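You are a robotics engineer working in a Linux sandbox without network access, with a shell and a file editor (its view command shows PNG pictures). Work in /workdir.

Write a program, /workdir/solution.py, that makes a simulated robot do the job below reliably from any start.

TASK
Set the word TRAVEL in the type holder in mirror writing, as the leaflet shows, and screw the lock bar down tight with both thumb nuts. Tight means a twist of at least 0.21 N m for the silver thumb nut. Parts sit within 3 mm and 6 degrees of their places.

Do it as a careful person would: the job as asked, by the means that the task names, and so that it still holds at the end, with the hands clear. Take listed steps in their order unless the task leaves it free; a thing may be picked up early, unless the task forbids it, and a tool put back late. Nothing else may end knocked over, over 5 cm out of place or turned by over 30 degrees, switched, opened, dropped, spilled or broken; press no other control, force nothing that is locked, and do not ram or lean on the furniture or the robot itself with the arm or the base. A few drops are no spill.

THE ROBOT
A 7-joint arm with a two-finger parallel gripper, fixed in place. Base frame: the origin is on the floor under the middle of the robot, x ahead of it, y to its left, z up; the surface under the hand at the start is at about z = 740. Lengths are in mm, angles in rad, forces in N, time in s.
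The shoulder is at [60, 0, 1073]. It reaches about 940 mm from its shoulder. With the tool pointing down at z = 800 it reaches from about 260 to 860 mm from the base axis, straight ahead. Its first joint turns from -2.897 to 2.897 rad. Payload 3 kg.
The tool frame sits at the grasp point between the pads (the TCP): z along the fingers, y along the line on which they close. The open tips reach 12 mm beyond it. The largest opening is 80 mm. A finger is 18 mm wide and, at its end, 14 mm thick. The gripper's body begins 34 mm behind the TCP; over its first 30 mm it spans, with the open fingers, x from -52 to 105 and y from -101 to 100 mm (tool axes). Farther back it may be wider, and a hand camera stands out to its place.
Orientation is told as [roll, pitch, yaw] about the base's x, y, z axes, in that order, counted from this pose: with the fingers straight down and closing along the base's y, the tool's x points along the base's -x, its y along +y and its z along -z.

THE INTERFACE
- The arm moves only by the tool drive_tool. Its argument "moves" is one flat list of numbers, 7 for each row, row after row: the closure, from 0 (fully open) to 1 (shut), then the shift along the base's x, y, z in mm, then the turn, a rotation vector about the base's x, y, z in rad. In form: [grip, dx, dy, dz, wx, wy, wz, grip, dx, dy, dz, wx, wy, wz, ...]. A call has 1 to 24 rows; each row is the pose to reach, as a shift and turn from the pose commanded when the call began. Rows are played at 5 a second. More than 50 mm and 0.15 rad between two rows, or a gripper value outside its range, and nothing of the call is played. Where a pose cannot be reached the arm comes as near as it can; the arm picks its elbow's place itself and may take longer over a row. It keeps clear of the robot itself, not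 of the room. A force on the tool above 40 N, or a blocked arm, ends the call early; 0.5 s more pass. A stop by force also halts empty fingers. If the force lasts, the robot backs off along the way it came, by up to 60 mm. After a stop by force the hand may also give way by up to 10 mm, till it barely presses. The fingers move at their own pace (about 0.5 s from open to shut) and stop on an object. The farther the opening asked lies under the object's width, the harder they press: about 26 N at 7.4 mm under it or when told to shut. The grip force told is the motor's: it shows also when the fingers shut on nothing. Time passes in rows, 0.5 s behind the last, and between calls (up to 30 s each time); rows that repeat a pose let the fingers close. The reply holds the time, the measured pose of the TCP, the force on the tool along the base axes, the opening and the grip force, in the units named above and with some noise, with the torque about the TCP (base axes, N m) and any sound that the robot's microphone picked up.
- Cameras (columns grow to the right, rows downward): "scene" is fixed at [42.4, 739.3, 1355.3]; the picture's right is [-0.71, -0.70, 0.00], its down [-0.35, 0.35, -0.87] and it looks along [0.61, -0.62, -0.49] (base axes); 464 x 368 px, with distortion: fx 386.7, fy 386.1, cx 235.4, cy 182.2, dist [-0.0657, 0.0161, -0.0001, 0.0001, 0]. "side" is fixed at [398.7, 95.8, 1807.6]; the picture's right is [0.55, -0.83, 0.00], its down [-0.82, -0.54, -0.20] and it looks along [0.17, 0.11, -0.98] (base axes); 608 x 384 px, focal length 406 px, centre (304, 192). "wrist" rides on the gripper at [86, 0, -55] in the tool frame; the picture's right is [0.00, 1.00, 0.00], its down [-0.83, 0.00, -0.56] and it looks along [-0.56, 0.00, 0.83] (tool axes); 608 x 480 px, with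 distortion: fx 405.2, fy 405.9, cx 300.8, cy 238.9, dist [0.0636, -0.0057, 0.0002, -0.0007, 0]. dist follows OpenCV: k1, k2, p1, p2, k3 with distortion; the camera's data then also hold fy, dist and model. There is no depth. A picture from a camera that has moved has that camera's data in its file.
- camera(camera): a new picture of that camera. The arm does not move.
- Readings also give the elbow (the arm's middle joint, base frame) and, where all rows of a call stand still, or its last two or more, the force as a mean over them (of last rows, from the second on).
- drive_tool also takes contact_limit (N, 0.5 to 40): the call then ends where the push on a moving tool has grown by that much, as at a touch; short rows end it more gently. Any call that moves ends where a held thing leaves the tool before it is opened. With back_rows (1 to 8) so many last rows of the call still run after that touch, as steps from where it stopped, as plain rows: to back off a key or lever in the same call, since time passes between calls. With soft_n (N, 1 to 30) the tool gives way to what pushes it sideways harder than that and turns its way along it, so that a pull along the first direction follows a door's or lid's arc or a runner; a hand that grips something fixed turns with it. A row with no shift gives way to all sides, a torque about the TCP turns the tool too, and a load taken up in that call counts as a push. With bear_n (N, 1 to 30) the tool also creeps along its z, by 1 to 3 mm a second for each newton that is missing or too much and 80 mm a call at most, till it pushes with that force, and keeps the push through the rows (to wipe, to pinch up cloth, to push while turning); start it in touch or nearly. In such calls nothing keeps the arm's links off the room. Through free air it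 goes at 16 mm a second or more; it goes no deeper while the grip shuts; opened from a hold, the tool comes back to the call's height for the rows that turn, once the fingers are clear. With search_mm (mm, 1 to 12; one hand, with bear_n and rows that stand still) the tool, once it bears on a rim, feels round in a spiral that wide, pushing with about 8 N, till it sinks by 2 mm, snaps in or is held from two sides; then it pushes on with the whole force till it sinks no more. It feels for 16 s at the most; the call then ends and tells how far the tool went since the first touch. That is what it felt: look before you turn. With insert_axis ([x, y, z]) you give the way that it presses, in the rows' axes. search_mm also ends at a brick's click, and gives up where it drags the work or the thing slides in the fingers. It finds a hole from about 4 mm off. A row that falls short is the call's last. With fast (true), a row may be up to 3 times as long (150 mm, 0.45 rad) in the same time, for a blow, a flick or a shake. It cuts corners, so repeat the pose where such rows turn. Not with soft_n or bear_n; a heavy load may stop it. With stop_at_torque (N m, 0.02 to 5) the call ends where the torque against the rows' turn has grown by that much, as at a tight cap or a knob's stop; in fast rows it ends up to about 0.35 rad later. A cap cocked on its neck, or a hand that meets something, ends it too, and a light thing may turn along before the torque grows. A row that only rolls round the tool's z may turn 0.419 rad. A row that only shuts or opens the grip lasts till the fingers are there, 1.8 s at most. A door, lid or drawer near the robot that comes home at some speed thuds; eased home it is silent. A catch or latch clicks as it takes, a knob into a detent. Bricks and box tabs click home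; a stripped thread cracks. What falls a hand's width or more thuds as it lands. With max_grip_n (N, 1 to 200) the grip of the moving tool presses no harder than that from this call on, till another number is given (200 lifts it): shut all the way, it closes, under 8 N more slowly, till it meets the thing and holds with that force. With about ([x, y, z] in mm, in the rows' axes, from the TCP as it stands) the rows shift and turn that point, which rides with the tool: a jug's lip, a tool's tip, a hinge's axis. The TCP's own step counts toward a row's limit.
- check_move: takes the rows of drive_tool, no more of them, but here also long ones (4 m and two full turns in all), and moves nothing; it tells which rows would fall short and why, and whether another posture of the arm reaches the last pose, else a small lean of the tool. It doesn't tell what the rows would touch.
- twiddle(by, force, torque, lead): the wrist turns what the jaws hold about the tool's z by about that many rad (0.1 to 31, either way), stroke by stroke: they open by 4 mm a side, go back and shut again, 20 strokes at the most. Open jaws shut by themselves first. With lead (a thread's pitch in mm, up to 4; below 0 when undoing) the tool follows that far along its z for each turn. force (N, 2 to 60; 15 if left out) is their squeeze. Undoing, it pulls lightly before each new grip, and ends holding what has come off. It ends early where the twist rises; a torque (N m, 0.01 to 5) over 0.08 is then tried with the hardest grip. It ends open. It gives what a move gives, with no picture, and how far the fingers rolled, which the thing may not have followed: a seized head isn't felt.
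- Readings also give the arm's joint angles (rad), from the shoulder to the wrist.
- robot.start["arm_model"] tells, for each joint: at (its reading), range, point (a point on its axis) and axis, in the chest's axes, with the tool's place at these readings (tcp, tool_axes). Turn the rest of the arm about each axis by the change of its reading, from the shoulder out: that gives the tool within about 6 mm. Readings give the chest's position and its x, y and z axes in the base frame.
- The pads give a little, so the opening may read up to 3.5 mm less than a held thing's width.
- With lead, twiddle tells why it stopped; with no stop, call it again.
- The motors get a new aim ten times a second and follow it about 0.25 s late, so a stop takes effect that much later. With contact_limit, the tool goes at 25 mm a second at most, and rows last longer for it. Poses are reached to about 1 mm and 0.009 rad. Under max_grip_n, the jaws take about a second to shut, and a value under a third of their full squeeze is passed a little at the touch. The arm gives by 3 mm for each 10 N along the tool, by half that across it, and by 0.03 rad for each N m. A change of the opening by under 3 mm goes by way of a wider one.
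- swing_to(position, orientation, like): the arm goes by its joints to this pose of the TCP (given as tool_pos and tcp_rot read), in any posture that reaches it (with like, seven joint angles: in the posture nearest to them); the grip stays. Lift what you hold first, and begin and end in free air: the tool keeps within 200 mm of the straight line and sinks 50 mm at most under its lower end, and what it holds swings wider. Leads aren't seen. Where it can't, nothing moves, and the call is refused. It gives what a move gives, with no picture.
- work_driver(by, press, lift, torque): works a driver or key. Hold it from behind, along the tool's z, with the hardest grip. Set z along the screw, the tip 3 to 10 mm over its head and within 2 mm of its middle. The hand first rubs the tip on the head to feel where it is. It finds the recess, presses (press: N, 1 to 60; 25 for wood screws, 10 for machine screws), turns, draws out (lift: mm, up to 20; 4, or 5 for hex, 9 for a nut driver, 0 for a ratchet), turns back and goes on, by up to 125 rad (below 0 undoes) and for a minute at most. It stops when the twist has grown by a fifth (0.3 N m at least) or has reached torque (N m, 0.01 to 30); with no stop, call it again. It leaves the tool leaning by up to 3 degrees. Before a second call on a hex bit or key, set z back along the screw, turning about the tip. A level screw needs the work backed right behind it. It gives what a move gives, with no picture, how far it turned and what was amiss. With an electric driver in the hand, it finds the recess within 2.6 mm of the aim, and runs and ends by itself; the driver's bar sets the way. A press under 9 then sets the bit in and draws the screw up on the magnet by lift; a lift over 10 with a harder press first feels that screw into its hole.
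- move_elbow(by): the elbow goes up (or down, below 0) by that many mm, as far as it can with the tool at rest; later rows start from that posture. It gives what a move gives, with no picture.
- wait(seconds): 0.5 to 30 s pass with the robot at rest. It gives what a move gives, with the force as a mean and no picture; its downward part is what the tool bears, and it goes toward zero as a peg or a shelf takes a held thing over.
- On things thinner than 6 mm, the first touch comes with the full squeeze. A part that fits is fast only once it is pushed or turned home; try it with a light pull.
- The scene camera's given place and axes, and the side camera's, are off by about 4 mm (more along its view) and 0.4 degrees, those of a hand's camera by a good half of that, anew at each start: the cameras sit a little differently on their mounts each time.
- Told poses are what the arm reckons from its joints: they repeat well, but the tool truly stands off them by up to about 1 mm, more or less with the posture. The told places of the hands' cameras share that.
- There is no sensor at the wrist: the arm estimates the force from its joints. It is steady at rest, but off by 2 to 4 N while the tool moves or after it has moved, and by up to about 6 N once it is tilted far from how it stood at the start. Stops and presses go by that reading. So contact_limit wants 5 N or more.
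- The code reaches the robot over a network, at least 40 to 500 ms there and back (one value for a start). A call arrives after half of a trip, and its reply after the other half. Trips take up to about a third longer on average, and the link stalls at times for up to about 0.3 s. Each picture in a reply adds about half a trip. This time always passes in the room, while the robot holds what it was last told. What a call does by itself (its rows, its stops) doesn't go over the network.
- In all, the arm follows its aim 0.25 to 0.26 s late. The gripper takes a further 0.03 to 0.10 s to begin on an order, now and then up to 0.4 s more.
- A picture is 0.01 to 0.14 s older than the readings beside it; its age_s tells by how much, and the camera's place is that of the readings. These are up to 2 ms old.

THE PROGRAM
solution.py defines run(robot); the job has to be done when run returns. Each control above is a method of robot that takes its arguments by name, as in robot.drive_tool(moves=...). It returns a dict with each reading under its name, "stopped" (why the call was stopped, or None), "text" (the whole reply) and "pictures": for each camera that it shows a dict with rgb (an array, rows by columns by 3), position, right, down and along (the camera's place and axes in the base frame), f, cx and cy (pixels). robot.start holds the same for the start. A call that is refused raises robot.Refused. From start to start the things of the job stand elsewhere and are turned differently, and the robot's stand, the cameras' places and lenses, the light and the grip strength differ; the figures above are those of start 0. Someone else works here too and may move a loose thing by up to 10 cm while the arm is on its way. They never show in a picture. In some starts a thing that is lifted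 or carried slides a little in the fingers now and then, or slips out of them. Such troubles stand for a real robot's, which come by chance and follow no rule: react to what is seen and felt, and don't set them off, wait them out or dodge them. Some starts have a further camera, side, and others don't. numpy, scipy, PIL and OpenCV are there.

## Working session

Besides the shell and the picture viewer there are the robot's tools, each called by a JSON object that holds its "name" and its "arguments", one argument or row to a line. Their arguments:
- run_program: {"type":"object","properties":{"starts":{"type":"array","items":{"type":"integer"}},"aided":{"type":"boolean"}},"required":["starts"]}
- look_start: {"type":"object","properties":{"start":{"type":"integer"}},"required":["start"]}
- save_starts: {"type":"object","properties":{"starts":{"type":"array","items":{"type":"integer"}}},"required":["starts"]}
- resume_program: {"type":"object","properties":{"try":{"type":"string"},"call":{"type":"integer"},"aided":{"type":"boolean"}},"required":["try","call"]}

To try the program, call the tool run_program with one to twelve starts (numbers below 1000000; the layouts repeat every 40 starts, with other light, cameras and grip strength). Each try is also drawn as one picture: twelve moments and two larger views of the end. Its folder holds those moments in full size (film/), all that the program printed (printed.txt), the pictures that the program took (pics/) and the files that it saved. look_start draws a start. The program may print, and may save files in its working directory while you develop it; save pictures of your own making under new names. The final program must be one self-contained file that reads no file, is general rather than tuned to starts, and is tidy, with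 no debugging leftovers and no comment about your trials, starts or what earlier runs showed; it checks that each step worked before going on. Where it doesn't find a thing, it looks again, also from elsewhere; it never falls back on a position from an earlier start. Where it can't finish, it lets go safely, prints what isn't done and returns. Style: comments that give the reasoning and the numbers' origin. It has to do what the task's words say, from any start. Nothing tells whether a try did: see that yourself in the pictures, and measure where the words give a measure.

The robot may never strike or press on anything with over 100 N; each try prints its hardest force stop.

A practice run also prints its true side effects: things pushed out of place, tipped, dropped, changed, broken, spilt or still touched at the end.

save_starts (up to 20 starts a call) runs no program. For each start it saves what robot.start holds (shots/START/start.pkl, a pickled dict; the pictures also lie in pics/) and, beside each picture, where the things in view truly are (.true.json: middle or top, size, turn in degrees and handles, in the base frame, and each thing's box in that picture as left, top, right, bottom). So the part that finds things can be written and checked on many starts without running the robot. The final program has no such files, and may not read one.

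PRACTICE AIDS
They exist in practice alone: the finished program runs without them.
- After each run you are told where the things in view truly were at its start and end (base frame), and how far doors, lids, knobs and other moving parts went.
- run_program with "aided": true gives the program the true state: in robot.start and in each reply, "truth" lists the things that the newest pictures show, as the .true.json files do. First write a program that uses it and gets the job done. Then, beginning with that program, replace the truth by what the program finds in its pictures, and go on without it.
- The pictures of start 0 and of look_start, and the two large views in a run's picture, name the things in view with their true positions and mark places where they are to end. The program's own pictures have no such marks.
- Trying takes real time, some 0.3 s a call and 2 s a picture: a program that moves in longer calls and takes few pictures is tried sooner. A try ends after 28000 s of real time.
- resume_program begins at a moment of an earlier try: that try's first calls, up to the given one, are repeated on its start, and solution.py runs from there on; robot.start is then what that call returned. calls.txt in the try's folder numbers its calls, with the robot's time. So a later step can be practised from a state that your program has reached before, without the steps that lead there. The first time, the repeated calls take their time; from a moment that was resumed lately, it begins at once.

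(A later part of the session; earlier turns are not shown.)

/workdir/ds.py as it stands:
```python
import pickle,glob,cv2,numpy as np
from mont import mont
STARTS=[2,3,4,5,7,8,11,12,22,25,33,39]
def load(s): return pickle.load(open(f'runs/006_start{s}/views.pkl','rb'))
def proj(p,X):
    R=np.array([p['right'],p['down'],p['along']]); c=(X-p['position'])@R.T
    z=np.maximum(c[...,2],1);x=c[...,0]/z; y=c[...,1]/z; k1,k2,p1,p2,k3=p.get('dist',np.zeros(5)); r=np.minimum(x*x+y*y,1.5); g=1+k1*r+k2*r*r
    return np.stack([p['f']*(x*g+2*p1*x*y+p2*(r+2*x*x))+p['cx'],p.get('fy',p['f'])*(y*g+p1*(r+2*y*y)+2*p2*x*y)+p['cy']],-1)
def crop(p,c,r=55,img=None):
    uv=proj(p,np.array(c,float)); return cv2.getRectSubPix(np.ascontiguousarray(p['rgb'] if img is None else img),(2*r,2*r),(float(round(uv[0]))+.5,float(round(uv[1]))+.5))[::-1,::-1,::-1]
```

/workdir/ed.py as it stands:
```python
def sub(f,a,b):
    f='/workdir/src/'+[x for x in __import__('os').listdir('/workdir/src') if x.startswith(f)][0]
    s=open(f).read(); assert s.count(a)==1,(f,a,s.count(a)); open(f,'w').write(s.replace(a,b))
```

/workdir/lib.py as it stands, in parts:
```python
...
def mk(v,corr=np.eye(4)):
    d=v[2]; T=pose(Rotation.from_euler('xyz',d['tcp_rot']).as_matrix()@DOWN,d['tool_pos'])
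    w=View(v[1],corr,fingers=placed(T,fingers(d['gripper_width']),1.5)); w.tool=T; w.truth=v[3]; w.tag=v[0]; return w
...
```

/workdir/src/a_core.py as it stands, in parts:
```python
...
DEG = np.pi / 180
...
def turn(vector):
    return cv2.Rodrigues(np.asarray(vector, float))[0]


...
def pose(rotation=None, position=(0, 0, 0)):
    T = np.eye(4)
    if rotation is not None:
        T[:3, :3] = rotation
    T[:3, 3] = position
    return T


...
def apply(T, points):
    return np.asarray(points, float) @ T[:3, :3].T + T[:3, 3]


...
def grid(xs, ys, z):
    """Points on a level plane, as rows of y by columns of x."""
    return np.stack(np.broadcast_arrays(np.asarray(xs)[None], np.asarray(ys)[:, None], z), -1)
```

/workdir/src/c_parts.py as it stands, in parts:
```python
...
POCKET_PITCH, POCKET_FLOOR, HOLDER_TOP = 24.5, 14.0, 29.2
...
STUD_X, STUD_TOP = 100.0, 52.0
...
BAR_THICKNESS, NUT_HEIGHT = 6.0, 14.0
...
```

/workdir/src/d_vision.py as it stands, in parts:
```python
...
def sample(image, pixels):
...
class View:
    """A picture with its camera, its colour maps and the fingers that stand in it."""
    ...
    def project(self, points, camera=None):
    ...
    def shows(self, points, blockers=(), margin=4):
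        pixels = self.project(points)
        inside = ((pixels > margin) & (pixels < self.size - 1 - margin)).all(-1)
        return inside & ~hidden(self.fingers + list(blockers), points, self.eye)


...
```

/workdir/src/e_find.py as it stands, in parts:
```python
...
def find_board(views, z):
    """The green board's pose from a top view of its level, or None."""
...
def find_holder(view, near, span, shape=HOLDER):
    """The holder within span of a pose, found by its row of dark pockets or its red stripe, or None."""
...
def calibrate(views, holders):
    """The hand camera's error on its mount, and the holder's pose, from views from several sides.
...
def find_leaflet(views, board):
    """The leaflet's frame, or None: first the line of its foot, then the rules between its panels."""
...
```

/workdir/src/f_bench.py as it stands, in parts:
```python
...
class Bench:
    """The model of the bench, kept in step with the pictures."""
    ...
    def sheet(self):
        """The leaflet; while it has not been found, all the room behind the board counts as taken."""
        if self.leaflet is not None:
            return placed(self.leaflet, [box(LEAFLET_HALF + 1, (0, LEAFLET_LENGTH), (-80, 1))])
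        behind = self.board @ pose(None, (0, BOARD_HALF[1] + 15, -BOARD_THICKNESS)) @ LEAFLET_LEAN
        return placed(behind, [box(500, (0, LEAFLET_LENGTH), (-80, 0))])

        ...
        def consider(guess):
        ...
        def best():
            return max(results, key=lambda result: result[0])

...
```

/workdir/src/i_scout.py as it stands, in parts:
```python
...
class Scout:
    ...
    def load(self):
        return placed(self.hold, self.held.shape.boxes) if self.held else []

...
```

```bash
cd /workdir && cat src/j_job.py src/k_job.py src/t_dev.py src/t_state.py src/t_x1.py; cat ed.py lg.sh sm.sh t2.py
```

```text
# ---------------------------------------------------------------- handling

# The height in the holder at which each part's underside meets its guides.
ENTRY = {TYPE: HOLDER_TOP, BAR: STUD_TOP, NUT: STUD_TOP}
# How far two measurements of a part's turn may differ; a nut's flats hardly show.
TURN_DOUBT = {TYPE: 6 * DEG, BAR: 6 * DEG, NUT: 17 * DEG}

# The pads ride over a nut's corners at a twist of 15 mm times the grip force: 7.2 mm from the
# width of a flat, the rest from friction. So the grip works as a slipping clutch, which gives
# 0.3 N m at 20 N. The cap keeps it to twice the 0.21 N m asked, which spares thread and holder.
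NUT_GRIP = 31
PROOF_TWISTS = (0.28, 0.25, 0.22)  # what the nut must then bear; the lower ones are for a weak grip


class Handler(Scout):
    """Grips, carries, inserts and screws."""

    def pick(self, part, k):
        """Grip a part and lift it. Gives False if a last look shows that the plan no longer fits."""
        arm, bench, grasps = self.arm, self.bench, GRASPS[part.shape]
        planned, name, width = part.T, part.name, grasps.widths[k]
        bench.update([self.view_from(shifted(planned @ grasps.poses[k], 50 * Z))])
        part.T = part.twin_nearest(planned)
        distance, angle = apart(planned, part.T)
        if (part not in bench.parts or part.name != name or distance > 5 or angle > TURN_DOUBT[part.shape]
                or not np.isfinite(self.planner.grasp_costs(part, part.T)[k])):
            self.planner.failures.append(planned @ grasps.poses[k])
            return False

        target = part.T @ grasps.poses[k]
        arm.open_to(self.planner.opening(target, width))
        arm.move(shifted(target, 30 * Z), 10, contact_limit=10)
        stopped = arm.ease(shifted(target, 10 * Z), contact_limit=7) or arm.ease(target, 3, contact_limit=7)
        if not stopped:
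            arm.open_to(0)
        if stopped or not 0.6 * width < arm.opening < width + 3:
            self.planner.failures.append(target)
            raise Trouble(f"the grip on {part} failed")
        bench.parts.remove(part)
        self.held, self.hold = part, inverse(arm.T) @ part.T
        if arm.move(shifted(arm.T, 25 * Z), 8):
            raise Trouble(f"{part} was not lifted")
        return True

    def push(self, part):
        """Slide a part that cannot be gripped where it lies into the open."""
        arm, ends = self.arm, self.planner.next_push(part)
        part.closeness = 0.0
        if ends is None:
            raise Trouble(f"there is no way to grip {part}")
        start, end = ends
        log("push", start[:3, 3], end[:3, 3])
        self.planner.failures.append(start)
        self.travel(shifted(start, 50 * Z))
        arm.open_to(1)
        if not (arm.move(shifted(start, 15 * Z), 10, contact_limit=7) or arm.ease(start, 3, contact_limit=7)):
            arm.move(end, 5, contact_limit=9)
        part.T = shifted(part.T, (arm.T - start)[:3, 3] * (1, 1, 0))
        self.bench.forget(part)
        arm.move(shifted(arm.T, 3 * unit((start - end)[:3, 3])))
        arm.move(shifted(arm.T, 50 * Z), 10)

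    def check_hold(self):
        """Measure how the part sits in the fingers. Gives the view, and whether the part was made out."""
        arm, part = self.arm, self.held
        view = self.picture()
        if arm.opening < 3:
            raise Trouble(f"{part} slipped out of the fingers")
        T, agreement = find_held(part.shape, arm.T @ self.hold, view, arm.T, arm.opening, self.bench.blockers(arm.T[:3, 3]))
        log("hold", drift(part.shape, arm.T @ self.hold, T, arm.T[:3, :3]), round(agreement, 2), "opening", arm.opening)
        made_out = agreement > 0.4
        if made_out:
            self.hold = inverse(arm.T) @ T
        view.fingers = placed(arm.T, fingers(arm.opening), 2.0) + placed(arm.T, self.load(), 1.2 if made_out else 15.0)
        return view, made_out

    def release(self):
        arm, part = self.arm, self.held
        part.T = arm.T @ self.hold
        self.bench.parts.append(part)
        arm.open_to(min(arm.opening + 9, self.planner.opening(arm.T, arm.opening + 1.5)))
        self.held = None
        arm.move(shifted(arm.T, 50 * Z), 10)

    def set_down(self, rest):
        """Put the held part on a free spot; another is chosen if something has come to stand there."""
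        arm, part = self.arm, self.held
        for _ in range(3):
            self.travel(shifted(rest @ inverse(self.hold), 45 * Z))
            self.bench.update([self.check_hold()[0]])
            if self.planner.can_put(self.hold, rest) and room(shifted(rest, 5 * Z), part.shape.boxes, self.bench.things()) > 3:
                break
            rest = self.planner.rest_for(part, self.hold)
        else:
            raise Trouble(f"there is no spot to set {part} down")
        target = rest @ inverse(self.hold)
        if not arm.move(shifted(target, 5 * Z), 10, contact_limit=8):
            arm.ease(shifted(target, -0.5 * Z), 1, contact_limit=5)
        self.release()
        part.T, part.closeness = rest, 0.0

    def insert(self, place):
        """Lower the held part to a place in the holder's frame, feeling for the way in where it catches."""
        arm, bench, part = self.arm, self.bench, self.held
        entry, clear = ENTRY[part.shape] - place[2, 3], STUD_TOP + 10 - place[2, 3]

        def at(height):
            return bench.holder @ shifted(place, height * Z) @ inverse(self.hold)

        def height():
            return arm.T[2, 3] - at(0)[2, 3]

        for search in (3, 3, 5):
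            self.travel(at(clear))
            view, made_out = self.check_hold()
            if not made_out or not self.planner.can_put(self.hold, bench.holder @ place):
                raise Trouble(f"{part} sits badly in the fingers")
            if not bench.follow_holder(view):
                self.seek_holder(bench.holder)
                continue
            arm.move(at(clear - 4), 10)
            arm.ease(at(entry + 5), contact_limit=6)
            arm.ease(at(entry + 2), 2, contact_limit=6)
            log(" off", offset(at(entry + 2), arm.T))
            arm.ease(at(-1), 1.2, contact_limit=5)
            log(" down", offset(at(0), arm.T))
            if height() > 4:
                arm.drive([arm.T] * 5, bear_n=8, search_mm=search, insert_axis=[0, 0, -1])
                log(" search", offset(at(0), arm.T))
                if 2 < height() < entry - 2:
                    arm.move(shifted(arm.T, -height() * Z), 1.2, contact_limit=6)
                    log(" on", offset(at(0), arm.T))
            if height() < entry - 5:
                return self.release()
            arm.move(shifted(arm.T, (clear - height()) * Z), 5)
        raise Trouble(f"{part} does not go in")

    def stroke(self):
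        """Turn the nut between the fingers by two flats and let go. Tells whether the pads slipped over it."""
        arm = self.arm
        arm.open_to(0, max_grip_n=NUT_GRIP)
        widths = [arm.opening]
        if not 22 < arm.opening < 30:
            raise Trouble("the nut is not between the fingers")
        for _ in range(3):
            arm.drive([pose(turn(-10 * k * DEG * Z) @ arm.T[:3, :3], arm.T[:3, 3] - 0.08 * k * Z) for k in (1, 2)])
            widths.append(arm.opening)
        log("  stroke", widths, arm.grip, arm.T[:3, 3])
        arm.open_to(34, max_grip_n=200)
        # While the nut follows, the opening stays the same or settles; only a passing corner widens it.
        return (widths - np.minimum.accumulate(widths)).max() > 0.35

    def screw(self, nut):
        """Run a nut down its stud till the pads slip over it. Gives the twist that it is then felt to bear."""
        arm = self.arm
        # The end type stands 30 mm from the stud and taller than the nut, so the fingers stay within
        # 30 degrees of crosswise. With their tips 3.5 mm over the bar, the pads span the nut's whole travel.
        stud = self.bench.holder @ pose(None, nut.place[:3, 3] * X)
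        strokes = [np.array([stud @ from_above(yaw + end, 0, 0, NUT_SEAT + 15.5) for end in (30, -30)])
                   for yaw in (0, 180)]
        start = min(strokes, key=lambda ends: arm.strain(ends).sum() + apart(arm.T, ends[0])[1] / 10)[0]
        self.travel(shifted(start, 30 * Z))
        arm.open_to(35)
        if arm.ease(start, 3, contact_limit=7):
            raise Trouble("the fingers do not pass the nut")
        # The nut needs six or seven turns. Slipping tightens it a little more the second and third time.
        slips = 0
        for _ in range(60):
            slips = slips + 1 if self.stroke() else max(slips - 1, 0)
            arm.ease(start)
            if slips == 3:
                break
        else:
            raise Trouble("the nut turns on and on")
        for twist in PROOF_TWISTS:
            stopped = arm.note(self.robot.twiddle(by=60 * DEG, force=60, torque=twist))["stopped"]
            arm.open_to(36)
            if "torque asked" in (stopped or ""):
                arm.move(shifted(arm.T, 50 * Z), 10)
                return twist
            arm.ease(start)
        raise Trouble("the fingers slip before the nut is tight")

    def get_clear(self):
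        """Get the hand empty and off the bench. Gives the spot that it was over."""
        arm = self.arm
        arm.rest()
        if self.held and arm.opening < 3:
            self.held = None
        if not self.held and arm.grip > 3:
            arm.open_to(arm.opening + 6, max_grip_n=200)
        below = np.r_[arm.T[:2, 3], self.bench.board[2, 3]]
        arm.move(shifted(arm.T, max(0.0, below[2] + 100 - arm.T[2, 3]) * Z), 10)
        if self.held:
            self.set_down(self.planner.rest_for(self.held, self.hold))
        return below


# ---------------------------------------------------------------- the job

class Job(Handler):
    def __init__(self, robot):
        super().__init__(robot)
        self.tight = []  # the nuts that have been tightened

    def advance(self, name, place):
        """Take a part one step nearer to its place. Gives the part once it is seen to be there."""
        bench = self.bench
        part = self.locate(name)
        if not part.read or part.closeness < 2 and (tilt(part.T) > 3 * DEG or not part.closeness):
            self.inspect(part.middle, part)
            if part not in bench.parts or part.name not in (name, None):
                return None
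        distance, angle = apart(bench.holder @ place, part.twin_nearest(bench.holder @ place))
        if distance > 2 or angle > TURN_DOUBT[part.shape]:
            move = self.planner.next_move(part, [bench.holder @ place @ twin for twin in part.shape.twins])
            if move is None:
                return self.push(part)
            k, goal, final = move
            if not self.pick(part, k):
                return None
            if not final:
                return self.set_down(goal)
            self.insert(inverse(bench.holder) @ goal)
        bench.put(part, place)
        if not self.confirm([part]):
            raise Trouble(f"{part} does not sit in its place")
        return part

    def persist(self, step, tries):
        """Repeat a step till it gives something. After a mishap, get clear and look at the spot first."""
        mishap = None
        for _ in range(tries):
            try:
                if mishap:
                    spot = self.get_clear()
                    self.bench.update([self.look(spot, 240, sight(self.bearing(spot) + side * DEG))
                                       for side in (-40, 20)])
                    mishap = None
                result = step()
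                if result:
                    return result
            except Missing:
                raise
            except (Trouble, self.robot.Refused) as trouble:
                log("mishap:", trouble)
                mishap = trouble
        raise Trouble(mishap or "the part was never where it had been seen")

    def bring(self, name, place):
        return self.persist(lambda: self.advance(name, place), 16)

    def fasten(self, x):
        """Put a nut on the stud at x, unless one is seen there, and screw it tight."""
        started = [nut for nut in self.bench.of(NUT) if nut.place is not None and nut.place[0, 3] == x]
        if started:
            self.seek_holder(self.bench.holder)
        nut = started[0] if started else self.bring("nut", pose(None, (x, 0, THREAD_START)))
        twist = self.screw(nut)
        self.bench.put(nut, pose(None, (x, 0, NUT_SEAT)))
        if self.unseen([nut]):
            raise Trouble("a nut turns no further, but is not down on the bar")
        print(f"A thumb nut is down on the bar and bears a twist of {twist:.2f} N m.")
        return nut

    def work(self):
        self.find_bench()
        self.survey()
        bench = self.bench
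        # The whole word is read once more before the bar covers it.
        for _ in range(3):
            for letter, pocket in zip(WORD, POCKETS):
                if letter not in [part.name for part in bench.assembled]:
                    self.bring(letter, pocket)
            if self.confirm(bench.assembled):
                break
        else:
            raise Trouble("the types do not stay in their pockets")
        self.bring("bar", pose(None, HOLDER_TOP * Z))
        for x in (STUD_X, -STUD_X):
            self.tight.append(self.persist(lambda: self.fasten(x), 3))
        if not self.confirm(bench.assembled):
            raise Trouble("the last look does not show every part in its place")

    def undone(self):
        names = [part.name for part in self.bench.assembled] if self.bench else []
        tight = sum(nut in self.bench.parts for nut in self.tight)
        return ([f"type {letter}" for letter in WORD if letter not in names]
                + ["the lock bar"] * ("bar" not in names) + [f"{2 - tight} of the thumb nuts"] * (tight < 2))


def run(robot):
    job = Job(robot)
    try:
        job.work()
        print(f"{WORD} is set, and both thumb nuts hold the lock bar down tight.")
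    except (Trouble, robot.Refused) as trouble:
        print(f"Stopped, since {trouble}. Not done: {', '.join(job.undone())}.")
        if job.bench is not None:
            try:
                job.get_clear()
            except (Trouble, robot.Refused):
                job.arm.put_down()


import pickle, time, traceback, zlib
np.set_printoptions(precision=3, suppress=True, linewidth=200)
_L = {}
def log(*a):
    print(*a, file=_L['f'], flush=True)
def _desc(p): return f"{p.name}@{p.middle.round(1)} t{tilt(p.T)/DEG:.0f} y{heading(p.T)/DEG:.0f} s{p.sharpness:.1f}"
class _Robot:
    def __init__(s, r):
        s._r = r; s.start = r.start; s.Refused = r.Refused; s.n = 0
        if 'scene' not in r.start['pictures']:
            a = Arm(r); a.move(shifted(a.T, (1000 - a.T[2, 3]) * Z))
            s.start = {**r.start, **a.rest(), 'pictures': {c: r.camera(camera=c)['pictures'][c] for c in ('scene', 'wrist')}}
    def __getattr__(s, name):
        def call(**kw):
            s.n += 1
            d = getattr(s._r, name)(**kw)
            k = {a: b for a, b in kw.items() if a != 'moves'}
            if name == 'twiddle' or 'bear_n' in kw or d['stopped']:
                log(f'  #{s.n}', name, k, '|', d['stopped'], '|', ' ; '.join(l for l in d['text'].split('\n') if not l.startswith(('chest', 'elbow', 'joint', 'tcp_rot', 'stopped'))))
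            if 'joint angles' in d: print(s.n, name, k, d['time'], d['tool_pos'], d['tcp_rot'], d['ft_force'], d['torque'], d['gripper_width'], d['grasp_force'], d['joint angles'], d['elbow'], file=_L['c'], flush=True)
            if name == 'camera': _L['pic'] = d
            return d
        return call
def _wrap(cls, name, after=None, before=None):
    f = getattr(cls, name)
    def g(self, *a, **k):
        if before: before(self, *a, **k)
        t = time.process_time()
        try: r = f(self, *a, **k)
        except Trouble as e:
            if not getattr(e, 'logged', 0): log('TROUBLE in', name, e); e.logged = 1
            raise
        if after: after(self, r, time.process_time() - t, *a, **k)
        return r
    setattr(cls, name, g)
def _pic(self, v, t):
    v.n = _L['n']; _L['n'] += 1
    p = dict(_L['pic']['pictures']['wrist']); p['rgb'] = cv2.imencode('.png', np.asarray(p['rgb']))[1]
    b = self.bench
    st = b and dict(board=b.board, holder=b.holder, leaflet=b.leaflet, doubts=[([TYPE, NUT, BAR].index(s), d) for s, d in b.doubts], parts=[([TYPE, NUT, BAR].index(q.shape), {k: x for k, x in vars(q).items() if k not in ('shape', 'views')}) for q in b.parts])
    pickle.dump(dict(pic=p, T=self.arm.T, opening=self.arm.opening, corr=self.correction, truth=_L['pic'].get('truth'), bench=st, held=self.held and ([TYPE, NUT, BAR].index(self.held.shape), self.held.name, self.hold)), _L['v']); _L['v'].flush()
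    log(f' pic {v.n} #{self.robot.n}')
_wrap(Scout, 'picture', _pic)
def _upd0(self, *a, **k): _L['was'] = {id(p): (p, _desc(p)) for p in self.parts}
def _upd(self, r, t, views, *a, **k):
    was = _L['was']
    log(f' update {[v.n for v in views]} {t:.1f}s', [('' if id(p) in was else '+') + _desc(p) for p in self.parts if was.get(id(p), (0, 0))[1] != _desc(p)], ['-' + d for p, d in was.values() if p not in self.parts], 'doubts', [('TNB'[[TYPE, NUT, BAR].index(s)], *d.round().astype(int).tolist()) for s, d in self.doubts])
_wrap(Bench, 'update', _upd, _upd0)
def _nm(self, r, t, part, *a):
    if r is None: log('plan NONE', _desc(part)); return
    G = GRASPS[part.shape].poses[r[0]]; T = part.T @ G
    log(f'plan {t:.1f}s', _desc(part), 'k', r[0], 'final' if r[2] else f'REST {r[1][:3, 3].round()} t{tilt(r[1])/DEG:.0f}', 'at', G[:3, 3], 'lean %.0f->%.0f' % (180 - tilt(T) / DEG, 180 - tilt(r[1] @ G) / DEG), 'cost %.1f' % self.grasp_costs(part, part.T)[r[0]], np.array(self.arm.posture(T)))
_wrap(Planner, 'next_move', _nm)
for _n in ('survey', 'inspect'): _wrap(Scout, _n, None, lambda self, *a, _n=_n, **k: log(_n))
for _n in ('travel', 'look', 'locate'): _wrap(Scout, _n)
_wrap(Scout, 'find_bench', lambda self, r, t: log('corr', offset(np.eye(4), self.correction), 'holder', self.bench.holder[:3, 3], heading(self.bench.holder) / DEG))
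_wrap(Job, 'bring', None, lambda self, name, *a: log('==== bring', name))
_run = run
def run(robot):
    _L.update(f=open('log.txt', 'w'), c=open('moves.txt', 'w'), v=open('views.pkl', 'wb'), n=0)
    try: _run(_Robot(robot))
    except Exception:
        log(traceback.format_exc()); print(traceback.format_exc()[-400:])
    log('END cpu', time.process_time())


import base64
_S = pickle.loads(base64.b64decode(b'gASV2xEAAAAAAAB9lCiMBWJlbmNolH2UKIwFYm9hcmSUjBZudW1weS5fY29yZS5tdWx0aWFycmF5lIwMX3JlY29uc3RydWN0lJOUjAVudW1weZSMB25kYXJyYXmUk5RLAIWUQwFilIeUUpQoSwFLBEsEhpRoB4wFZHR5cGWUk5SMAmY4lImIh5RSlChLA4wBPJROTk5K/////0r/////SwB0lGKJQ4AKip5MOXmqvAAAAAAAAPA/AAAAAAAAAAAAAAAAAACGQAAAAAAAAPC/CoqeTDl5qrwAAAAAAAAAAAAAAAAAADRAAAAAAAAAAAAAAAAAAAAAAAAAAAAAAPA/5RXvmBh0h0AAAAAAAAAAAAAAAAAAAAAAAAAAAAAAAAAAAAAAAADwP5R0lGKMBmhvbGRlcpRoBmgJSwCFlGgLh5RSlChLAUsESwSGlGgTiUOAfBA1Cx9ne7+hS4EQ0f/vP98vqo5cVws/Y1F7QyXFhEAd1DWw0P/vvxdTFSInZ3u/u1pL3GOwQz/PXuzslBoyQJCodzY0s0M/PTGLPqs7Cb+MBVue///vP+P8mCnCc4dAAAAAAAAAAAAAAAAAAAAAAAAAAAAAAAAAAAAAAAAA8D+UdJRijAdsZWFmbGV0lGgGaAlLAIWUaAuHlFKUKEsBSwRLBIaUaBOJQ4Dk84fGuXClPygbf+KnB90/BIw0Drl87L/DKcBL+HWLQBzF/nDQ+O+/0bs6nKh3kz9/nYyKfRqjv2ynx5/6/UJAAAAAAAAAAABsLD0dIIPsPwHeRCsuDt0/5RXvmBgkh0AAAAAAAAAAAAAAAAAAAAAAAAAAAAAAAAAAAAAAAADwP5R0lGKMBmRvdWJ0c5RdlIwFcGFydHOUXZQoSwB9lCiMAVSUaAZoCUsAhZRoC4eUUpQoSwFLBEsEhpRoE4lDgBWPtnUWToi/Zcj4HGz/7z/kmlnTQXo8v74PC90Y14NAWhA3Tmz/778ZNA2WGk6Iv4rGafiL4xG/+hupD5PTcEAT3rF8TD0TvxlvVhMobDw/bXAQzP//7z/5Dsn/E3GHQAAAAAAAAAAAAAAAAAAAAAAAAAAAAAAAAAAAAAAAAPA/lHSUYowEbmFtZZSMAUuUjAljbG9zZW5lc3OUaASMBnNjYWxhcpSTlGgQjAJmOJSJiIeUUpQoSwNoFE5OTkr/////Sv////9LAHSUYkMIlbDHpXSjAUCUhpRSlIwJc2hhcnBuZXNzlGg2aDlDCAt5kgYMqgBAlIaUUpSMBXBsYWNllE51hpRLAH2UKGgraAZoCUsAhZRoC4eUUpQoSwFLBEsEhpRoE4lDgNxxi6d/bZ0/au5itJ387z8fws9lP6U2v7TPSa8PAoZAdPwfwp38779BhyRpeW2dPzQvSqkxxzG/bo19VZhcZcA4YpyOth4xvwc6dDWlJTc/Zu0xzP//7z/A/PrrbXGHQAAAAAAAAAAAAAAAAAAAAAAAAAAAAAAAAAAAAAAAAPA/lHSUYmgyjAFGlGg0aDZoOUMIsbRguzWtAUCUhpRSlGg+aDZoOUMIPLUnw4W9/D+UhpRSlGhCTnWGlEsAfZQoaCtoBmgJSwCFlGgLh5RSlChLAUsESwSGlGgTiUOAfBA1Cx9ne7+hS4EQ0f/vP98vqo5cVws/96krjN/BhEAd1DWw0P/vvxdTFSInZ3u/u1pL3GOwQz96SLecdJFFwJCodzY0s0M/PTGLPqs7Cb+MBVue///vP/gbR5IN5IdAAAAAAAAAAAAAAAAAAAAAAAAAAAAAAAAAAAAAAAAA8D+UdJRiaDJoK2g0aDZoOUMIdVhGdrPBA0CUhpRSlGg+aDZoOUMIDC1pXrVYAkCUhpRSlGhCaAZoCUsAhZRoC4eUUpQoSwFLBEsEhpRoE4lDgAAAAAAAAPA/AAAAAAAAAAAAAAAAAAAAAAAAAAAAoE5AAAAAAAAAAAAAAAAAAADwPwAAAAAAAAAAAAAAAAAAAAAAA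AAAAAAAAAAAAAAAAAAAAAAAAAAA8D8AAAAAAAAsQAAAAAAAAAAAAAAAAAAAAAAAAAAAAAAAAAAAAAAAAPA/lHSUYnWGlEsAfZQoaCtoBmgJSwCFlGgLh5RSlChLAUsESwSGlGgTiUOAfBA1Cx9ne7+hS4EQ0f/vP98vqo5cVws/QfNnOy/DhEAd1DWw0P/vvxdTFSInZ3u/u1pL3GOwQz+NWoVyDaMywJCodzY0s0M/PTGLPqs7Cb+MBVue///vP5Eo32fv44dAAAAAAAAAAAAAAAAAAAAAAAAAAAAAAAAAAAAAAAAA8D+UdJRiaDKMAVKUaDRoNmg5QwhFOv6LObgDQJSGlFKUaD5oNmg5QwgcjnkUo0gCQJSGlFKUaEJoBmgJSwCFlGgLh5RSlChLAUsESwSGlGgTiUOAAAAAAAAA8D8AAAAAAAAAAAAAAAAAAAAAAAAAAABgQkAAAAAAAAAAAAAAAAAAAPA/AAAAAAAAAAAAAAAAAAAAAAAAAAAAAAAAAAAAAAAAAAAAAAAAAADwPwAAAAAAACxAAAAAAAAAAAAAAAAAAAAAAAAAAAAAAAAAAAAAAAAA8D+UdJRidYaUSwB9lChoK2gGaAlLAIWUaAuHlFKUKEsBSwRLBIaUaBOJQ4B8EDULH2d7v6FLgRDR/+8/3y+qjlxXCz+LPKTqfsSEQB3UNbDQ/++/F1MVIidne7+7WkvcY7BDP2hvj1E5cxdAkKh3NjSzQz89MYs+qzsJv4wFW57//+8/KjV3PdHjh0AAAAAAAAAAAAAAAAAAAAAAAAAAAAAAAAAAAAAAAADwP5R0lGJoMowBQZRoNGg2aDlDCCrZi3S4tANAlIaUUpRoPmg2aDlDCMIYWNs5SgJAlIaUUpRoQmgGaAlLAIWUaAuHlFKUKEsBSwRLBIaUaBOJQ4AAAAAAAADwPwAAAAAAAAAAAAAAAAAAAAAAAAAAAIAoQAAAAAAAAAAAAAAAAAAA8D8AAAAAAAAAAAAAAAAAAAAAAAAAAAAAAAAAAAAAAAAAAAAAAAAAAPA/AAAAAAAALEAAAAAAAAAAAAAAAAAAAAAAAAAAAAAAAAAAAAAAAADwP5R0lGJ1hpRLAH2UKGgraAZoCUsAhZRoC4eUUpQoSwFLBEsEhpRoE4lDgHwQNQsfZ3u/oUuBENH/7z/fL6qOXFcLP9WF4JnOxYRAHdQ1sND/778XUxUiJ2d7v7taS9xjsEM/QBJNG6pcPkCQqHc2NLNDPz0xiz6rOwm/jAVbnv//7z/DQQ8Ts+OHQAAAAAAAAAAAAAAAAAAAAAAAAAAAAAAAAAAAAAAAAPA/lHSUYmgyjAFWlGg0aDZoOUMI6UpPk0C+A0CUhpRSlGg+aDZoOUMIm1JjFJxYAkCUhpRSlGhCaAZoCUsAhZRoC4eUUpQoSwFLBEsEhpRoE4lDgAAAAAAAAPA/AAAAAAAAAAAAAAAAAAAAAAAAAAAAgCjAAAAAAAAAAAAAAAAAAADwPwAAAAAAAAAAAAAAAAAAAAAAAAAAAAAAAAAAAAAAAAAAAAAAAAAA8D8AAAAAAAAsQAAAAAAAAAAAAAAAAAAAAAAAAAAAAAAAAAAAAAAAAPA/lHSUYnWGlEsAfZQoaCtoBmgJSwCFlGgLh5RSlChLAUsESwSGlGgTiUOAfBA1Cx9ne7+hS4EQ0f/vP98vqo5cVws/H88cSR7HhEAd1DWw0P/vvxdTFSInZ3u/u1pL3GOwQz9UJBvxQm5LQJCodzY0s0M/PTGLPqs7Cb+MBVue///vP1xOp+iU44dAAAAAAAAAAAAAAAAAAAAAAAAAAAAAAAAAAAAAAAAA8D+UdJRiaDKMAUWUaDRoNmg5Qwg1Y95/j1sCQJSGlFKUaD5oNmg5QwiN3P1YbCoFQJSGlFKUaEJoBmgJSwCFlGgLh5RSlChLAUsESwSGlGgTiUOAAAAAAAAA8D8AAAAAAAAAAAAAAAAAAAAAAAAAAABgQsAAAAAAAAAAAAAAAAAAAPA/AAAAAAAAAAAAAAAAAAAAAAAAAAAAAAAAAAAAAAAAAAAAAAAAAADwPwAAAAAAACxAAAAAAAAAAAAAAAAAAAAAAAAAAAAAAAAAAAAAAAAA8D+UdJRidYaUSwB9lChoK2gGaAlLAIWUaAuHlFKUKEsBSwRLBIaUaBOJQ4B8EDULH2d7v6FLgRDR/+8/3y+qjlxXCz9pGFn4bciEQB3UNbDQ/++/F1MVIidne7+7WkvcY7BDP8PfR2oY11NAkKh3NjSzQz89MYs+qzsJv4wFW57//+8/9Fo/vnbjh0AAAAAAAAAAAAAAAAAAAAAAAAAAAAAAAAAAAAAAAADwP5R0lGJoMowBTJRoNGg2aDlDCFyYNoPcugNAlIaUUpRoPmg2aDlDCGDIngaqagJAl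IaUUpRoQmgGaAlLAIWUaAuHlFKUKEsBSwRLBIaUaBOJQ4AAAAAAAADwPwAAAAAAAAAAAAAAAAAAAAAAAAAAAKBOwAAAAAAAAAAAAAAAAAAA8D8AAAAAAAAAAAAAAAAAAAAAAAAAAAAAAAAAAAAAAAAAAAAAAAAAAPA/AAAAAAAALEAAAAAAAAAAAAAAAAAAAAAAAAAAAAAAAAAAAAAAAADwP5R0lGJ1hpRLAn2UKGgraAZoCUsAhZRoC4eUUpQoSwFLBEsEhpRoE4lDgHwQNQsfZ3u/oUuBENH/7z/fL6qOXFcLP9ys2GEoxYRAHdQ1sND/778XUxUiJ2d7v7taS9xjsEM/mTm0wxIfMkCQqHc2NLNDPz0xiz6rOwm/jAVbnv//7z+MyGnAW12IQAAAAAAAAAAAAAAAAAAAAAAAAAAAAAAAAAAAAAAAAPA/lHSUYmgyjANiYXKUaDRoNmg5Qwia1fralxoGQJSGlFKUaD5HAAAAAAAAAABoQmgGaAlLAIWUaAuHlFKUKEsBSwRLBIaUaBOJQ4AAAAAAAADwPwAAAAAAAAAAAAAAAAAAAAAAAAAAAAAAAAAAAAAAAAAAAAAAAAAA8D8AAAAAAAAAAAAAAAAAAAAAAAAAAAAAAAAAAAAAAAAAAAAAAAAAAPA/MzMzMzMzPUAAAAAAAAAAAAAAAAAAAAAAAAAAAAAAAAAAAAAAAADwP5R0lGJ1hpRLAX2UKGgraAZoCUsAhZRoC4eUUpQoSwFLBEsEhpRoE4lDgHwQNQsfZ3u/oUuBENH/7z/fL6qOXFcLPxYltPfOv4RAHdQ1sND/778XUxUiJ2d7v7taS9xjsEM/t3hpZ9N3VMCQqHc2NLNDPz0xiz6rOwm/jAVbnv//7z+BhDBGPZSIQAAAAAAAAAAAAAAAAAAAAAAAAAAAAAAAAAAAAAAAAPA/lHSUYmgyjANudXSUaDRoNmg5Qwi11R9HJcIFQJSGlFKUaD5HAAAAAAAAAABoQmgGaAlLAIWUaAuHlFKUKEsBSwRLBIaUaBOJQ4AAAAAAAADwPwAAAAAAAAAAAAAAAAAAAAAAAAAAAABZQAAAAAAAAAAAAAAAAAAA8D8AAAAAAAAAAAAAAAAAAAAAAAAAAAAAAAAAAAAAAAAAAAAAAAAAAPA/AAAAAAAAQkAAAAAAAAAAAAAAAAAAAAAAAAAAAAAAAAAAAAAAAADwP5R0lGJ1hpRLAX2UKGgraAZoCUsAhZRoC4eUUpQoSwFLBEsEhpRoE4lDgKsyNuPD/+4/lPS1SCG4z78yQJ2yK8SKPycqaChiJoBAb6Wu8bGzz7/MTI/uPgDvv8WH+QvH0oa/zzW6QTmzKUB62v0aIJaPPwv9X6ff9X4/nYprpMr+778dYLxuVZCHQAAAAAAAAAAAAAAAAAAAAAAAAAAAAAAAAAAAAAAAAPA/lHSUYmgyaOloNGg2aDlDCGhlVUe8+fw/lIaUUpRoPkcAAAAAAAAAAGhCTnWGlGV1jARjb3JylGgGaAlLAIWUaAuHlFKUKEsBSwRLBIaUaBOJQ4CIDgHl+v/vP2Re2A3xk1E/GyWLFGGXXz/2Sax6zprfP0Y+HH2dfVG/fofi0fb/7z8VqTnrOJtmv6CWQ5ByxeW/k18G/sKjX7/xdE405JZmP9wqyx30/+8/Ot9Ym/r5CMAAAAAAAAAAAAAAAAAAAAAAAAAAAAAAAAAAAAAAAADwP5R0lGJ1Lg=='))
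def _fb(self):
    s = _S['bench']; b = self.bench = Bench(s['board']); b.holder = s['holder']; b.leaflet = s['leaflet']
    SH = [TYPE, NUT, BAR]; b.doubts = [(SH[k], d) for k, d in s['doubts']]
    for k, d in s['parts']:
        p = Part(SH[k], d['T']); vars(p).update(d); b.parts.append(p)
    self.correction = _S['corr']; self.planner = Planner(self.arm, b)
    self.survey = lambda **k: self.__dict__.pop('survey')
Scout.find_bench = _fb


def _w(self):
    self.find_bench(); self.survey()
    self.bring("nut", pose(None, (-100, 0, THREAD_START)))
Job.work = _w
def sub(f,a,b):
    f='/workdir/src/'+[x for x in __import__('os').listdir('/workdir/src') if x.startswith(f)][0]
    s=open(f).read(); assert s.count(a)==1,(f,a,s.count(a)); open(f,'w').write(s.replace(a,b))
#!/bin/bash
# compact log
f=$(ls -d /workdir/runs/*$1 | tail -1)/log.txt
grep -v '^ pic' $f | sed -e 's/the force on the tool changed by as much as was asked; the commanded pose now lies on the row.s line, as far along as the tool got/TOUCH/' -e 's/; the commanded pose is now the measured one//' -e 's/array//g' -e 's/  */ /g' | cut -c1-${2:-330}
#!/bin/bash
# very compact summary of runs matching $1
for d in $(ls -d /workdir/runs/$1*); do echo "## $(basename $d) pics $(grep -c '^ pic' $d/log.txt) insp $(grep -c '^inspect' $d/log.txt) surv $(grep -c '^survey' $d/log.txt) rests $(grep -c 'REST' $d/log.txt) search $(grep -c '^ search' $d/log.txt) strokes $(grep -c stroke $d/log.txt) $(grep END $d/log.txt | cut -c5-13)"
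awk '/==== bring/{b=$3} /mishap|TROUBLE in bring|Error/{print "   " b ": " $0}' $d/log.txt | cut -c1-150 | uniq -c | head -${2:-8}; done
from lib import *
for s in [int(a) for a in sys.argv[1:]] or STARTS:
    D=load(s); t0=time.time()
    B=find_board([View(pickle.load(open(f'shots/{s}/start.pkl','rb'))['pictures']['side'])],750)
    V=[mk(v) for v in D[:5]]; H=find_holder(V[0],B,110); Hs=[H]+[find_holder(v,H,20) for v in V[1:]]
    corr,H=calibrate(V,Hs); V=[mk(v,corr) for v in D]
    b=Bench(find_board(V[5:13],H[2,3])); b.holder=H; t1=time.time()
    b.leaflet=find_leaflet(V[:1]+V[5:13],b.board); t2=time.time()
    tr={(t['name'],tuple(t['centre'])):t for v in V[:13] for t in v.truth}.values()
    lf=[truepose(t)@pose(turn(X*63*DEG),[0,-96.5,0]) for t in tr if 'leaflet' in t['name']]
    b.update(V[:1]+V[5:13])
    print(s,offset(H,b.board)[[0,1,5]],'leaf',b.leaflet is not None and lf and offset(lf[0],b.leaflet)[[0,2,4]],np.diff([t0,t1,t2,time.time()]).round(1),compare(b,tr),flush=True)
```

```bash
cd /workdir && cat > q.py <<'EOF'
from ed import sub
sub('f_','''            consider(best()[1] @ pose(turn(15 * DEG * Z)))
''','''            consider(best()[1] @ pose(turn(15 * DEG * Z)))
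            if abs(best()[1][2, 2]) < 0.25:  # on its rim, the boss may be on either side of the head
                consider(best()[1] @ pose(turn(np.pi * X), 18 * Z))
''')
EOF
python3 q.py; cat q2.py; cat lib.py
```

```text
from lib import *
R=recs('024_start4')
for ids in ((4,5),range(6,14),range(14,29),range(29,37)):
    b=bn(R[ids[0]]); V=[vw(R[i]) for i in ids]
    n=sum(len(nut_rims(v,silhouette(v,b.things()+v.fingers,4))) for v in V)
    t=time.process_time(); b.update(V); t=time.process_time()-t
    print(ids,n,'%.1fs'%t,[(p.middle,p.T[:3,2],round(b.settle(p,p.T,b.showing(p,V)[-3:],FREE)[1],2)) for p in b.of(NUT) if p.place is None])
import glob
for f in sorted(glob.glob('src/[a-m]_*.py')): exec(compile(open(f).read(),f,'exec'))
from ds import *
import time,json,sys
np.set_printoptions(precision=2,suppress=True,linewidth=170)
def truepose(t): return pose(turn(Z*t['yaw']*DEG),[*t['centre'][:2],t['foot_top_z'][0]])
def mk(v,corr=np.eye(4)):
    d=v[2]; T=pose(Rotation.from_euler('xyz',d['tcp_rot']).as_matrix()@DOWN,d['tool_pos'])
    w=View(v[1],corr,fingers=placed(T,fingers(d['gripper_width']),1.5)); w.tool=T; w.truth=v[3]; w.tag=v[0]; return w
def draw(view,shape,T,bl=(),s=2,im=None):
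    m=match_edges(shape,T,view,bl,1.5)
    if im is None: im=cv2.resize(np.clip(view.rgb*1.3,0,255).astype('u1')[...,::-1],None,fx=s,fy=s,interpolation=cv2.INTER_CUBIC)
    for p,w,e in zip(view.project(apply(T,m[0])),m[3],misses(m,T,view)):
        cv2.circle(im,tuple(int(x) for x in (p+.5)*s*16-8),14,(0,255,0) if w>.5 and abs(e)<1 else (255,0,255),-1,cv2.LINE_AA,4)
    return im
def compare(bench,truth):
    out=[];used=set()
    for t in truth:
        sh=TYPE if 'letter' in t['name'] else NUT if 'nut' in t['name'] else BAR if 'lock bar' in t['name'] else None
        if sh is None: continue
        nm=t['name'][13].upper() if sh is TYPE else t['name'][-3:]
        c=[p for p in bench.of(sh) if norm(p.middle-t['centre'])<15]
        if not c: out.append(f'MISSING {nm}({t["tilt"]})'); continue
        p=min(c,key=lambda p:norm(p.middle-t['centre'])); used.add(p); e=norm(p.middle-t['centre']); dt=tilt(p.T)/DEG-t['tilt']
        per={TYPE:360,NUT:30,BAR:180}[sh]; dy=(heading(p.T)/DEG-t['yaw']+per/2)%per-per/2 if t['tilt']<3 and p.name else 0
        if e>2.2 or abs(dt)>4 or abs(dy)>4 or p.name!=nm: out.append(f'{nm}({t["tilt"]})->{p.name} e{e:.1f} t{dt:.0f} y{dy:.0f}')
    out+=[f'EXTRA {p.name} {p.middle.round()}' for p in bench.parts if p not in used]
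    return out+[f'doubt{SH.index(s)} {d.round()}' for s,d in bench.doubts]
def log(*a): print(*a)
SH=[TYPE,NUT,BAR]
def recs(run):
    f=open(glob.glob(f'runs/*{run}/views.pkl')[-1] if not run.startswith('runs') else run+'/views.pkl','rb'); out=[]
    while True:
        try: out.append(pickle.load(f))
        except EOFError: return out
def vw(r):
    p=dict(r['pic']); p['rgb']=cv2.imdecode(p['rgb'],1); v=View(p,r['corr'],placed(r['T'],fingers(r['opening']),.7)); v.tool=r['T']; v.truth=r['truth']; return v
def bn(r):
    s=r['bench']; b=Bench(s['board'].copy()); b.holder=s['holder']; b.leaflet=s['leaflet']; b.doubts=[(SH[d[0]],d[1]) for d in s['doubts'] if len(d)==2]
    for k,d in s['parts']:
        p=Part(SH[k],d['T']); vars(p).update(d); b.parts.append(p)
    return b
def around(v,im,c,r,s=2):
    uv=(v.project(np.array(c,float))+.5)*s; return cv2.getRectSubPix(im,(2*r,2*r),(float(round(uv[0]))+.5,float(round(uv[1]))+.5))[::-1,::-1]

class FakeRobot:
    def __init__(s,n=1): s.start=pickle.load(open(f'shots/{n}/start.pkl','rb'))
def pl(r,n=1):
    a=Arm(FakeRobot(n)); a.T=r['T']; a.opening=r['opening']; b=bn(r); return a,b,Planner(a,b)
```

```bash
cd /workdir && timeout 280 python3 q2.py
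```

```text
(4, 5) 3 0.7s [(array([ 596.61, -225.84,  763.31]), array([ 0.52,  0.85, -0.02]), np.float64(0.63))]
range(6, 14) 38 27.0s [(array([ 596.64, -225.88,  762.83]), array([0.52, 0.85, 0.  ]), np.float64(0.63))]
range(14, 29) 60 36.7s [(array([ 597.04, -225.7 ,  762.75]), array([0.52, 0.85, 0.03]), np.float64(0.63))]
range(29, 37) 44 19.6s [(array([ 596.39, -226.05,  762.89]), array([ 0.51,  0.86, -0.01]), np.float64(0.67))]
```

```bash
cd /workdir && timeout 560 python3 t2.py 2>&1 | cut -c1-250
```

```text
2 [ 0.04 39.66 -0.  ] leaf [ 0.    1.32 -0.  ] [10.2  1.1 15.2] ['V(91)->None e0.9 t-1 y0', 'MISSING A(0)', 'L(59)->None e1.1 t-1 y0', 'nut(0)->nut e0.7 t0 y-15', 'nut(0)->nut e0.9 t0 y-15', 'doubt1 [667.  19. 793.]']
3 [ 0.59 39.35  0.  ] leaf [0.1  0.86 0.  ] [11.   1.2 14.6] ['MISSING R(93)', 'doubt0 [479. -95. 754.]']
4 [ 1.21 39.34 -0.  ] leaf [1.6  1.42 0.01] [11.2  1.3 15.9] ['V(91)->None e0.9 t-0 y0', 'L(96)->None e2.0 t1 y0', 'MISSING bar(0)', 'nut(0)->nut e0.9 t0 y-11', 'EXTRA bar [623.  22. 784.]', 'doubt1 [666. 117. 793.]']
5 [-0.34 38.63 -0.  ] leaf [ 0.   -0.28 -0.  ] [ 9.1  1.1 14.6] ['V(57)->None e1.2 t3 y0', 'E(0)->E e1.5 t0 y4', 'R(93)->None e1.4 t-0 y0', 'nut(0)->nut e0.8 t0 y-13', 'F(0)->E e0.7 t0 y-1']
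7 [-0.16 40.28  0.  ] leaf [-0.33 -0.78 -0.  ] [ 9.5  1.1 15.3] ['L(96)->None e3.5 t-0 y0', 'nut(0)->nut e0.9 t0 y-11', 'nut(0)->nut e0.6 t0 y14', 'doubt1 [618.  18. 793.]']
8 [ 0.33 40.69 -0.  ] leaf [-1.07 -0.21 -0.  ] [ 9.8  1.1 13.6] ['MISSING V(0)', 'nut(0)->nut e1.1 t0 y-15', 'doubt0 [568. 207. 753.]']
11 [-0.28 39.54 -0.  ] leaf [ 0.    1.04 -0.  ] [ 9.3  1.1 13.3] ['MISSING T(62)', 'MISSING R(0)', 'nut(0)->nut e0.5 t0 y-14', 'nut(0)->nut e0.6 t0 y-14', 'doubt0 [810. 140. 754.]']
12 [-0.4  38.87 -0.  ] leaf [-1.68 -0.28 -0.01] [ 9.3  1.1 15.4] ['nut(0)->nut e1.3 t0 y-15', 'nut(0)->nut e1.4 t0 y14']
22 [-1.12 39.37 -0.  ] leaf [-1.27  1.3  -0.  ] [ 9.5  1.1 14.8] ['nut(0)->nut e1.1 t0 y15', 'nut(0)->nut e1.0 t0 y15']
25 [ 0.07 38.69 -0.  ] leaf [ 0.76 -0.11  0.  ] [ 9.4  1.1 12.8] ['R(95)->None e2.8 t-4 y0', 'nut(0)->nut e0.6 t0 y14']
33 [ 0.39 40.15 -0.  ] leaf [0.27 1.69 0.  ] [10.4  1.2 14.3] ['A(92)->None e0.8 t-1 y0', 'nut(0)->nut e1.0 t0 y13', 'nut(0)->nut e1.1 t0 y14']
39 [ 1.97 38.79 -0.  ] leaf [-1.   -0.56  0.01] [ 9.9  1.2 16.5] ['E(0)->E e2.4 t0 y2', 'T(0)->T e2.5 t0 y1', 'A(0)->A e2.5 t0 y-1', 'MISSING L(95)', 'R(93)->None e2.2 t0 y0', 'bar(0)->bar e2.3 t0 y0', 'nut(0)->nut e2.2 t0 y14', 'nut(0)->nut e2.4 t0 
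```

```bash
cd /workdir && cat > q2.py <<'EOF'
from lib import *
s=4
D=load(s)
B=find_board([View(pickle.load(open(f'shots/{s}/start.pkl','rb'))['pictures']['side'])],750)
V=[mk(v) for v in D[:5]]; H=find_holder(V[0],B,110); Hs=[H]+[find_holder(v,H,20) for v in V[1:]]
corr,H=calibrate(V,Hs); V=[mk(v,corr) for v in D]
b=Bench(find_board(V[5:13],H[2,3])); b.holder=H
b.leaflet=find_leaflet(V[:1]+V[5:13],b.board)
views=V[:1]+V[5:13]
print({(t['name'],tuple(t['centre'])) for v in V[:13] for t in v.truth if 'bar' in t['name']})
self=b
step = 2.0
xs, ys = np.arange(-450, 450, step), np.arange(-300, 200, step)
for (i,view), height in itertools.product(enumerate(views), (12, 0, HOLDER_TOP, STUD_TOP)):
    points = apply(self.board, grid(xs, ys, height + BAR_THICKNESS))
    red = sample(view.redness, view.project(points)) > 0.45
    red[red] = view.shows(points[red], self.sheet())
    for contour in cv2.findContours(red.astype(np.uint8), cv2.RETR_EXTERNAL, cv2.CHAIN_APPROX_SIMPLE)[0]:
        (column, row), size, angle = cv2.minAreaRect(contour)
        misfit = abs(max(size) * step - 230) + abs(min(size) * step - 36) / 2
        if misfit < 40 and min(size) * step > 18:
            print(i,height,round(misfit,1),np.array(size)*step,xs[0] + column * step, ys[0] + row * step)
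cv2.imwrite('v/a.png',np.hstack([v.rgb[::-1,::-1,::-1] for v in (views[0],views[6])]))
EOF
python3 q2.py
```

```text
{('lock bar', (775.0, 20.0, 765.0))}
0 12 6.0 [ 40. 226.] -1.0 66.0
0 0 11.0 [ 42. 238.] -1.0 79.0
0 0 20.0 [ 20. 242.] -1.0 -58.0
0 29.2 18.0 [ 36. 212.] -2.0 48.0
0 52.0 39.0 [192.  34.] -2.0 23.0
2 12 36.0 [ 20. 202.] -17.0 -64.0
2 0 26.0 [ 20. 212.] -14.0 -56.0
6 12 23.0 [ 34. 208.] 8.0 69.0
6 0 10.0 [220.  36.] 3.99993896484375 73.99996948242188
6 29.2 38.0 [ 32. 194.] 13.0 62.0
7 12 33.0 [ 34. 198.] -17.0 69.0
7 0 24.0 [ 36. 206.] -13.0 74.0[ WARN:0@14.067] global loadsave.cpp:1063 imwrite_ Unsupported depth image for selected encoder is fallbacked to CV_8U.
```

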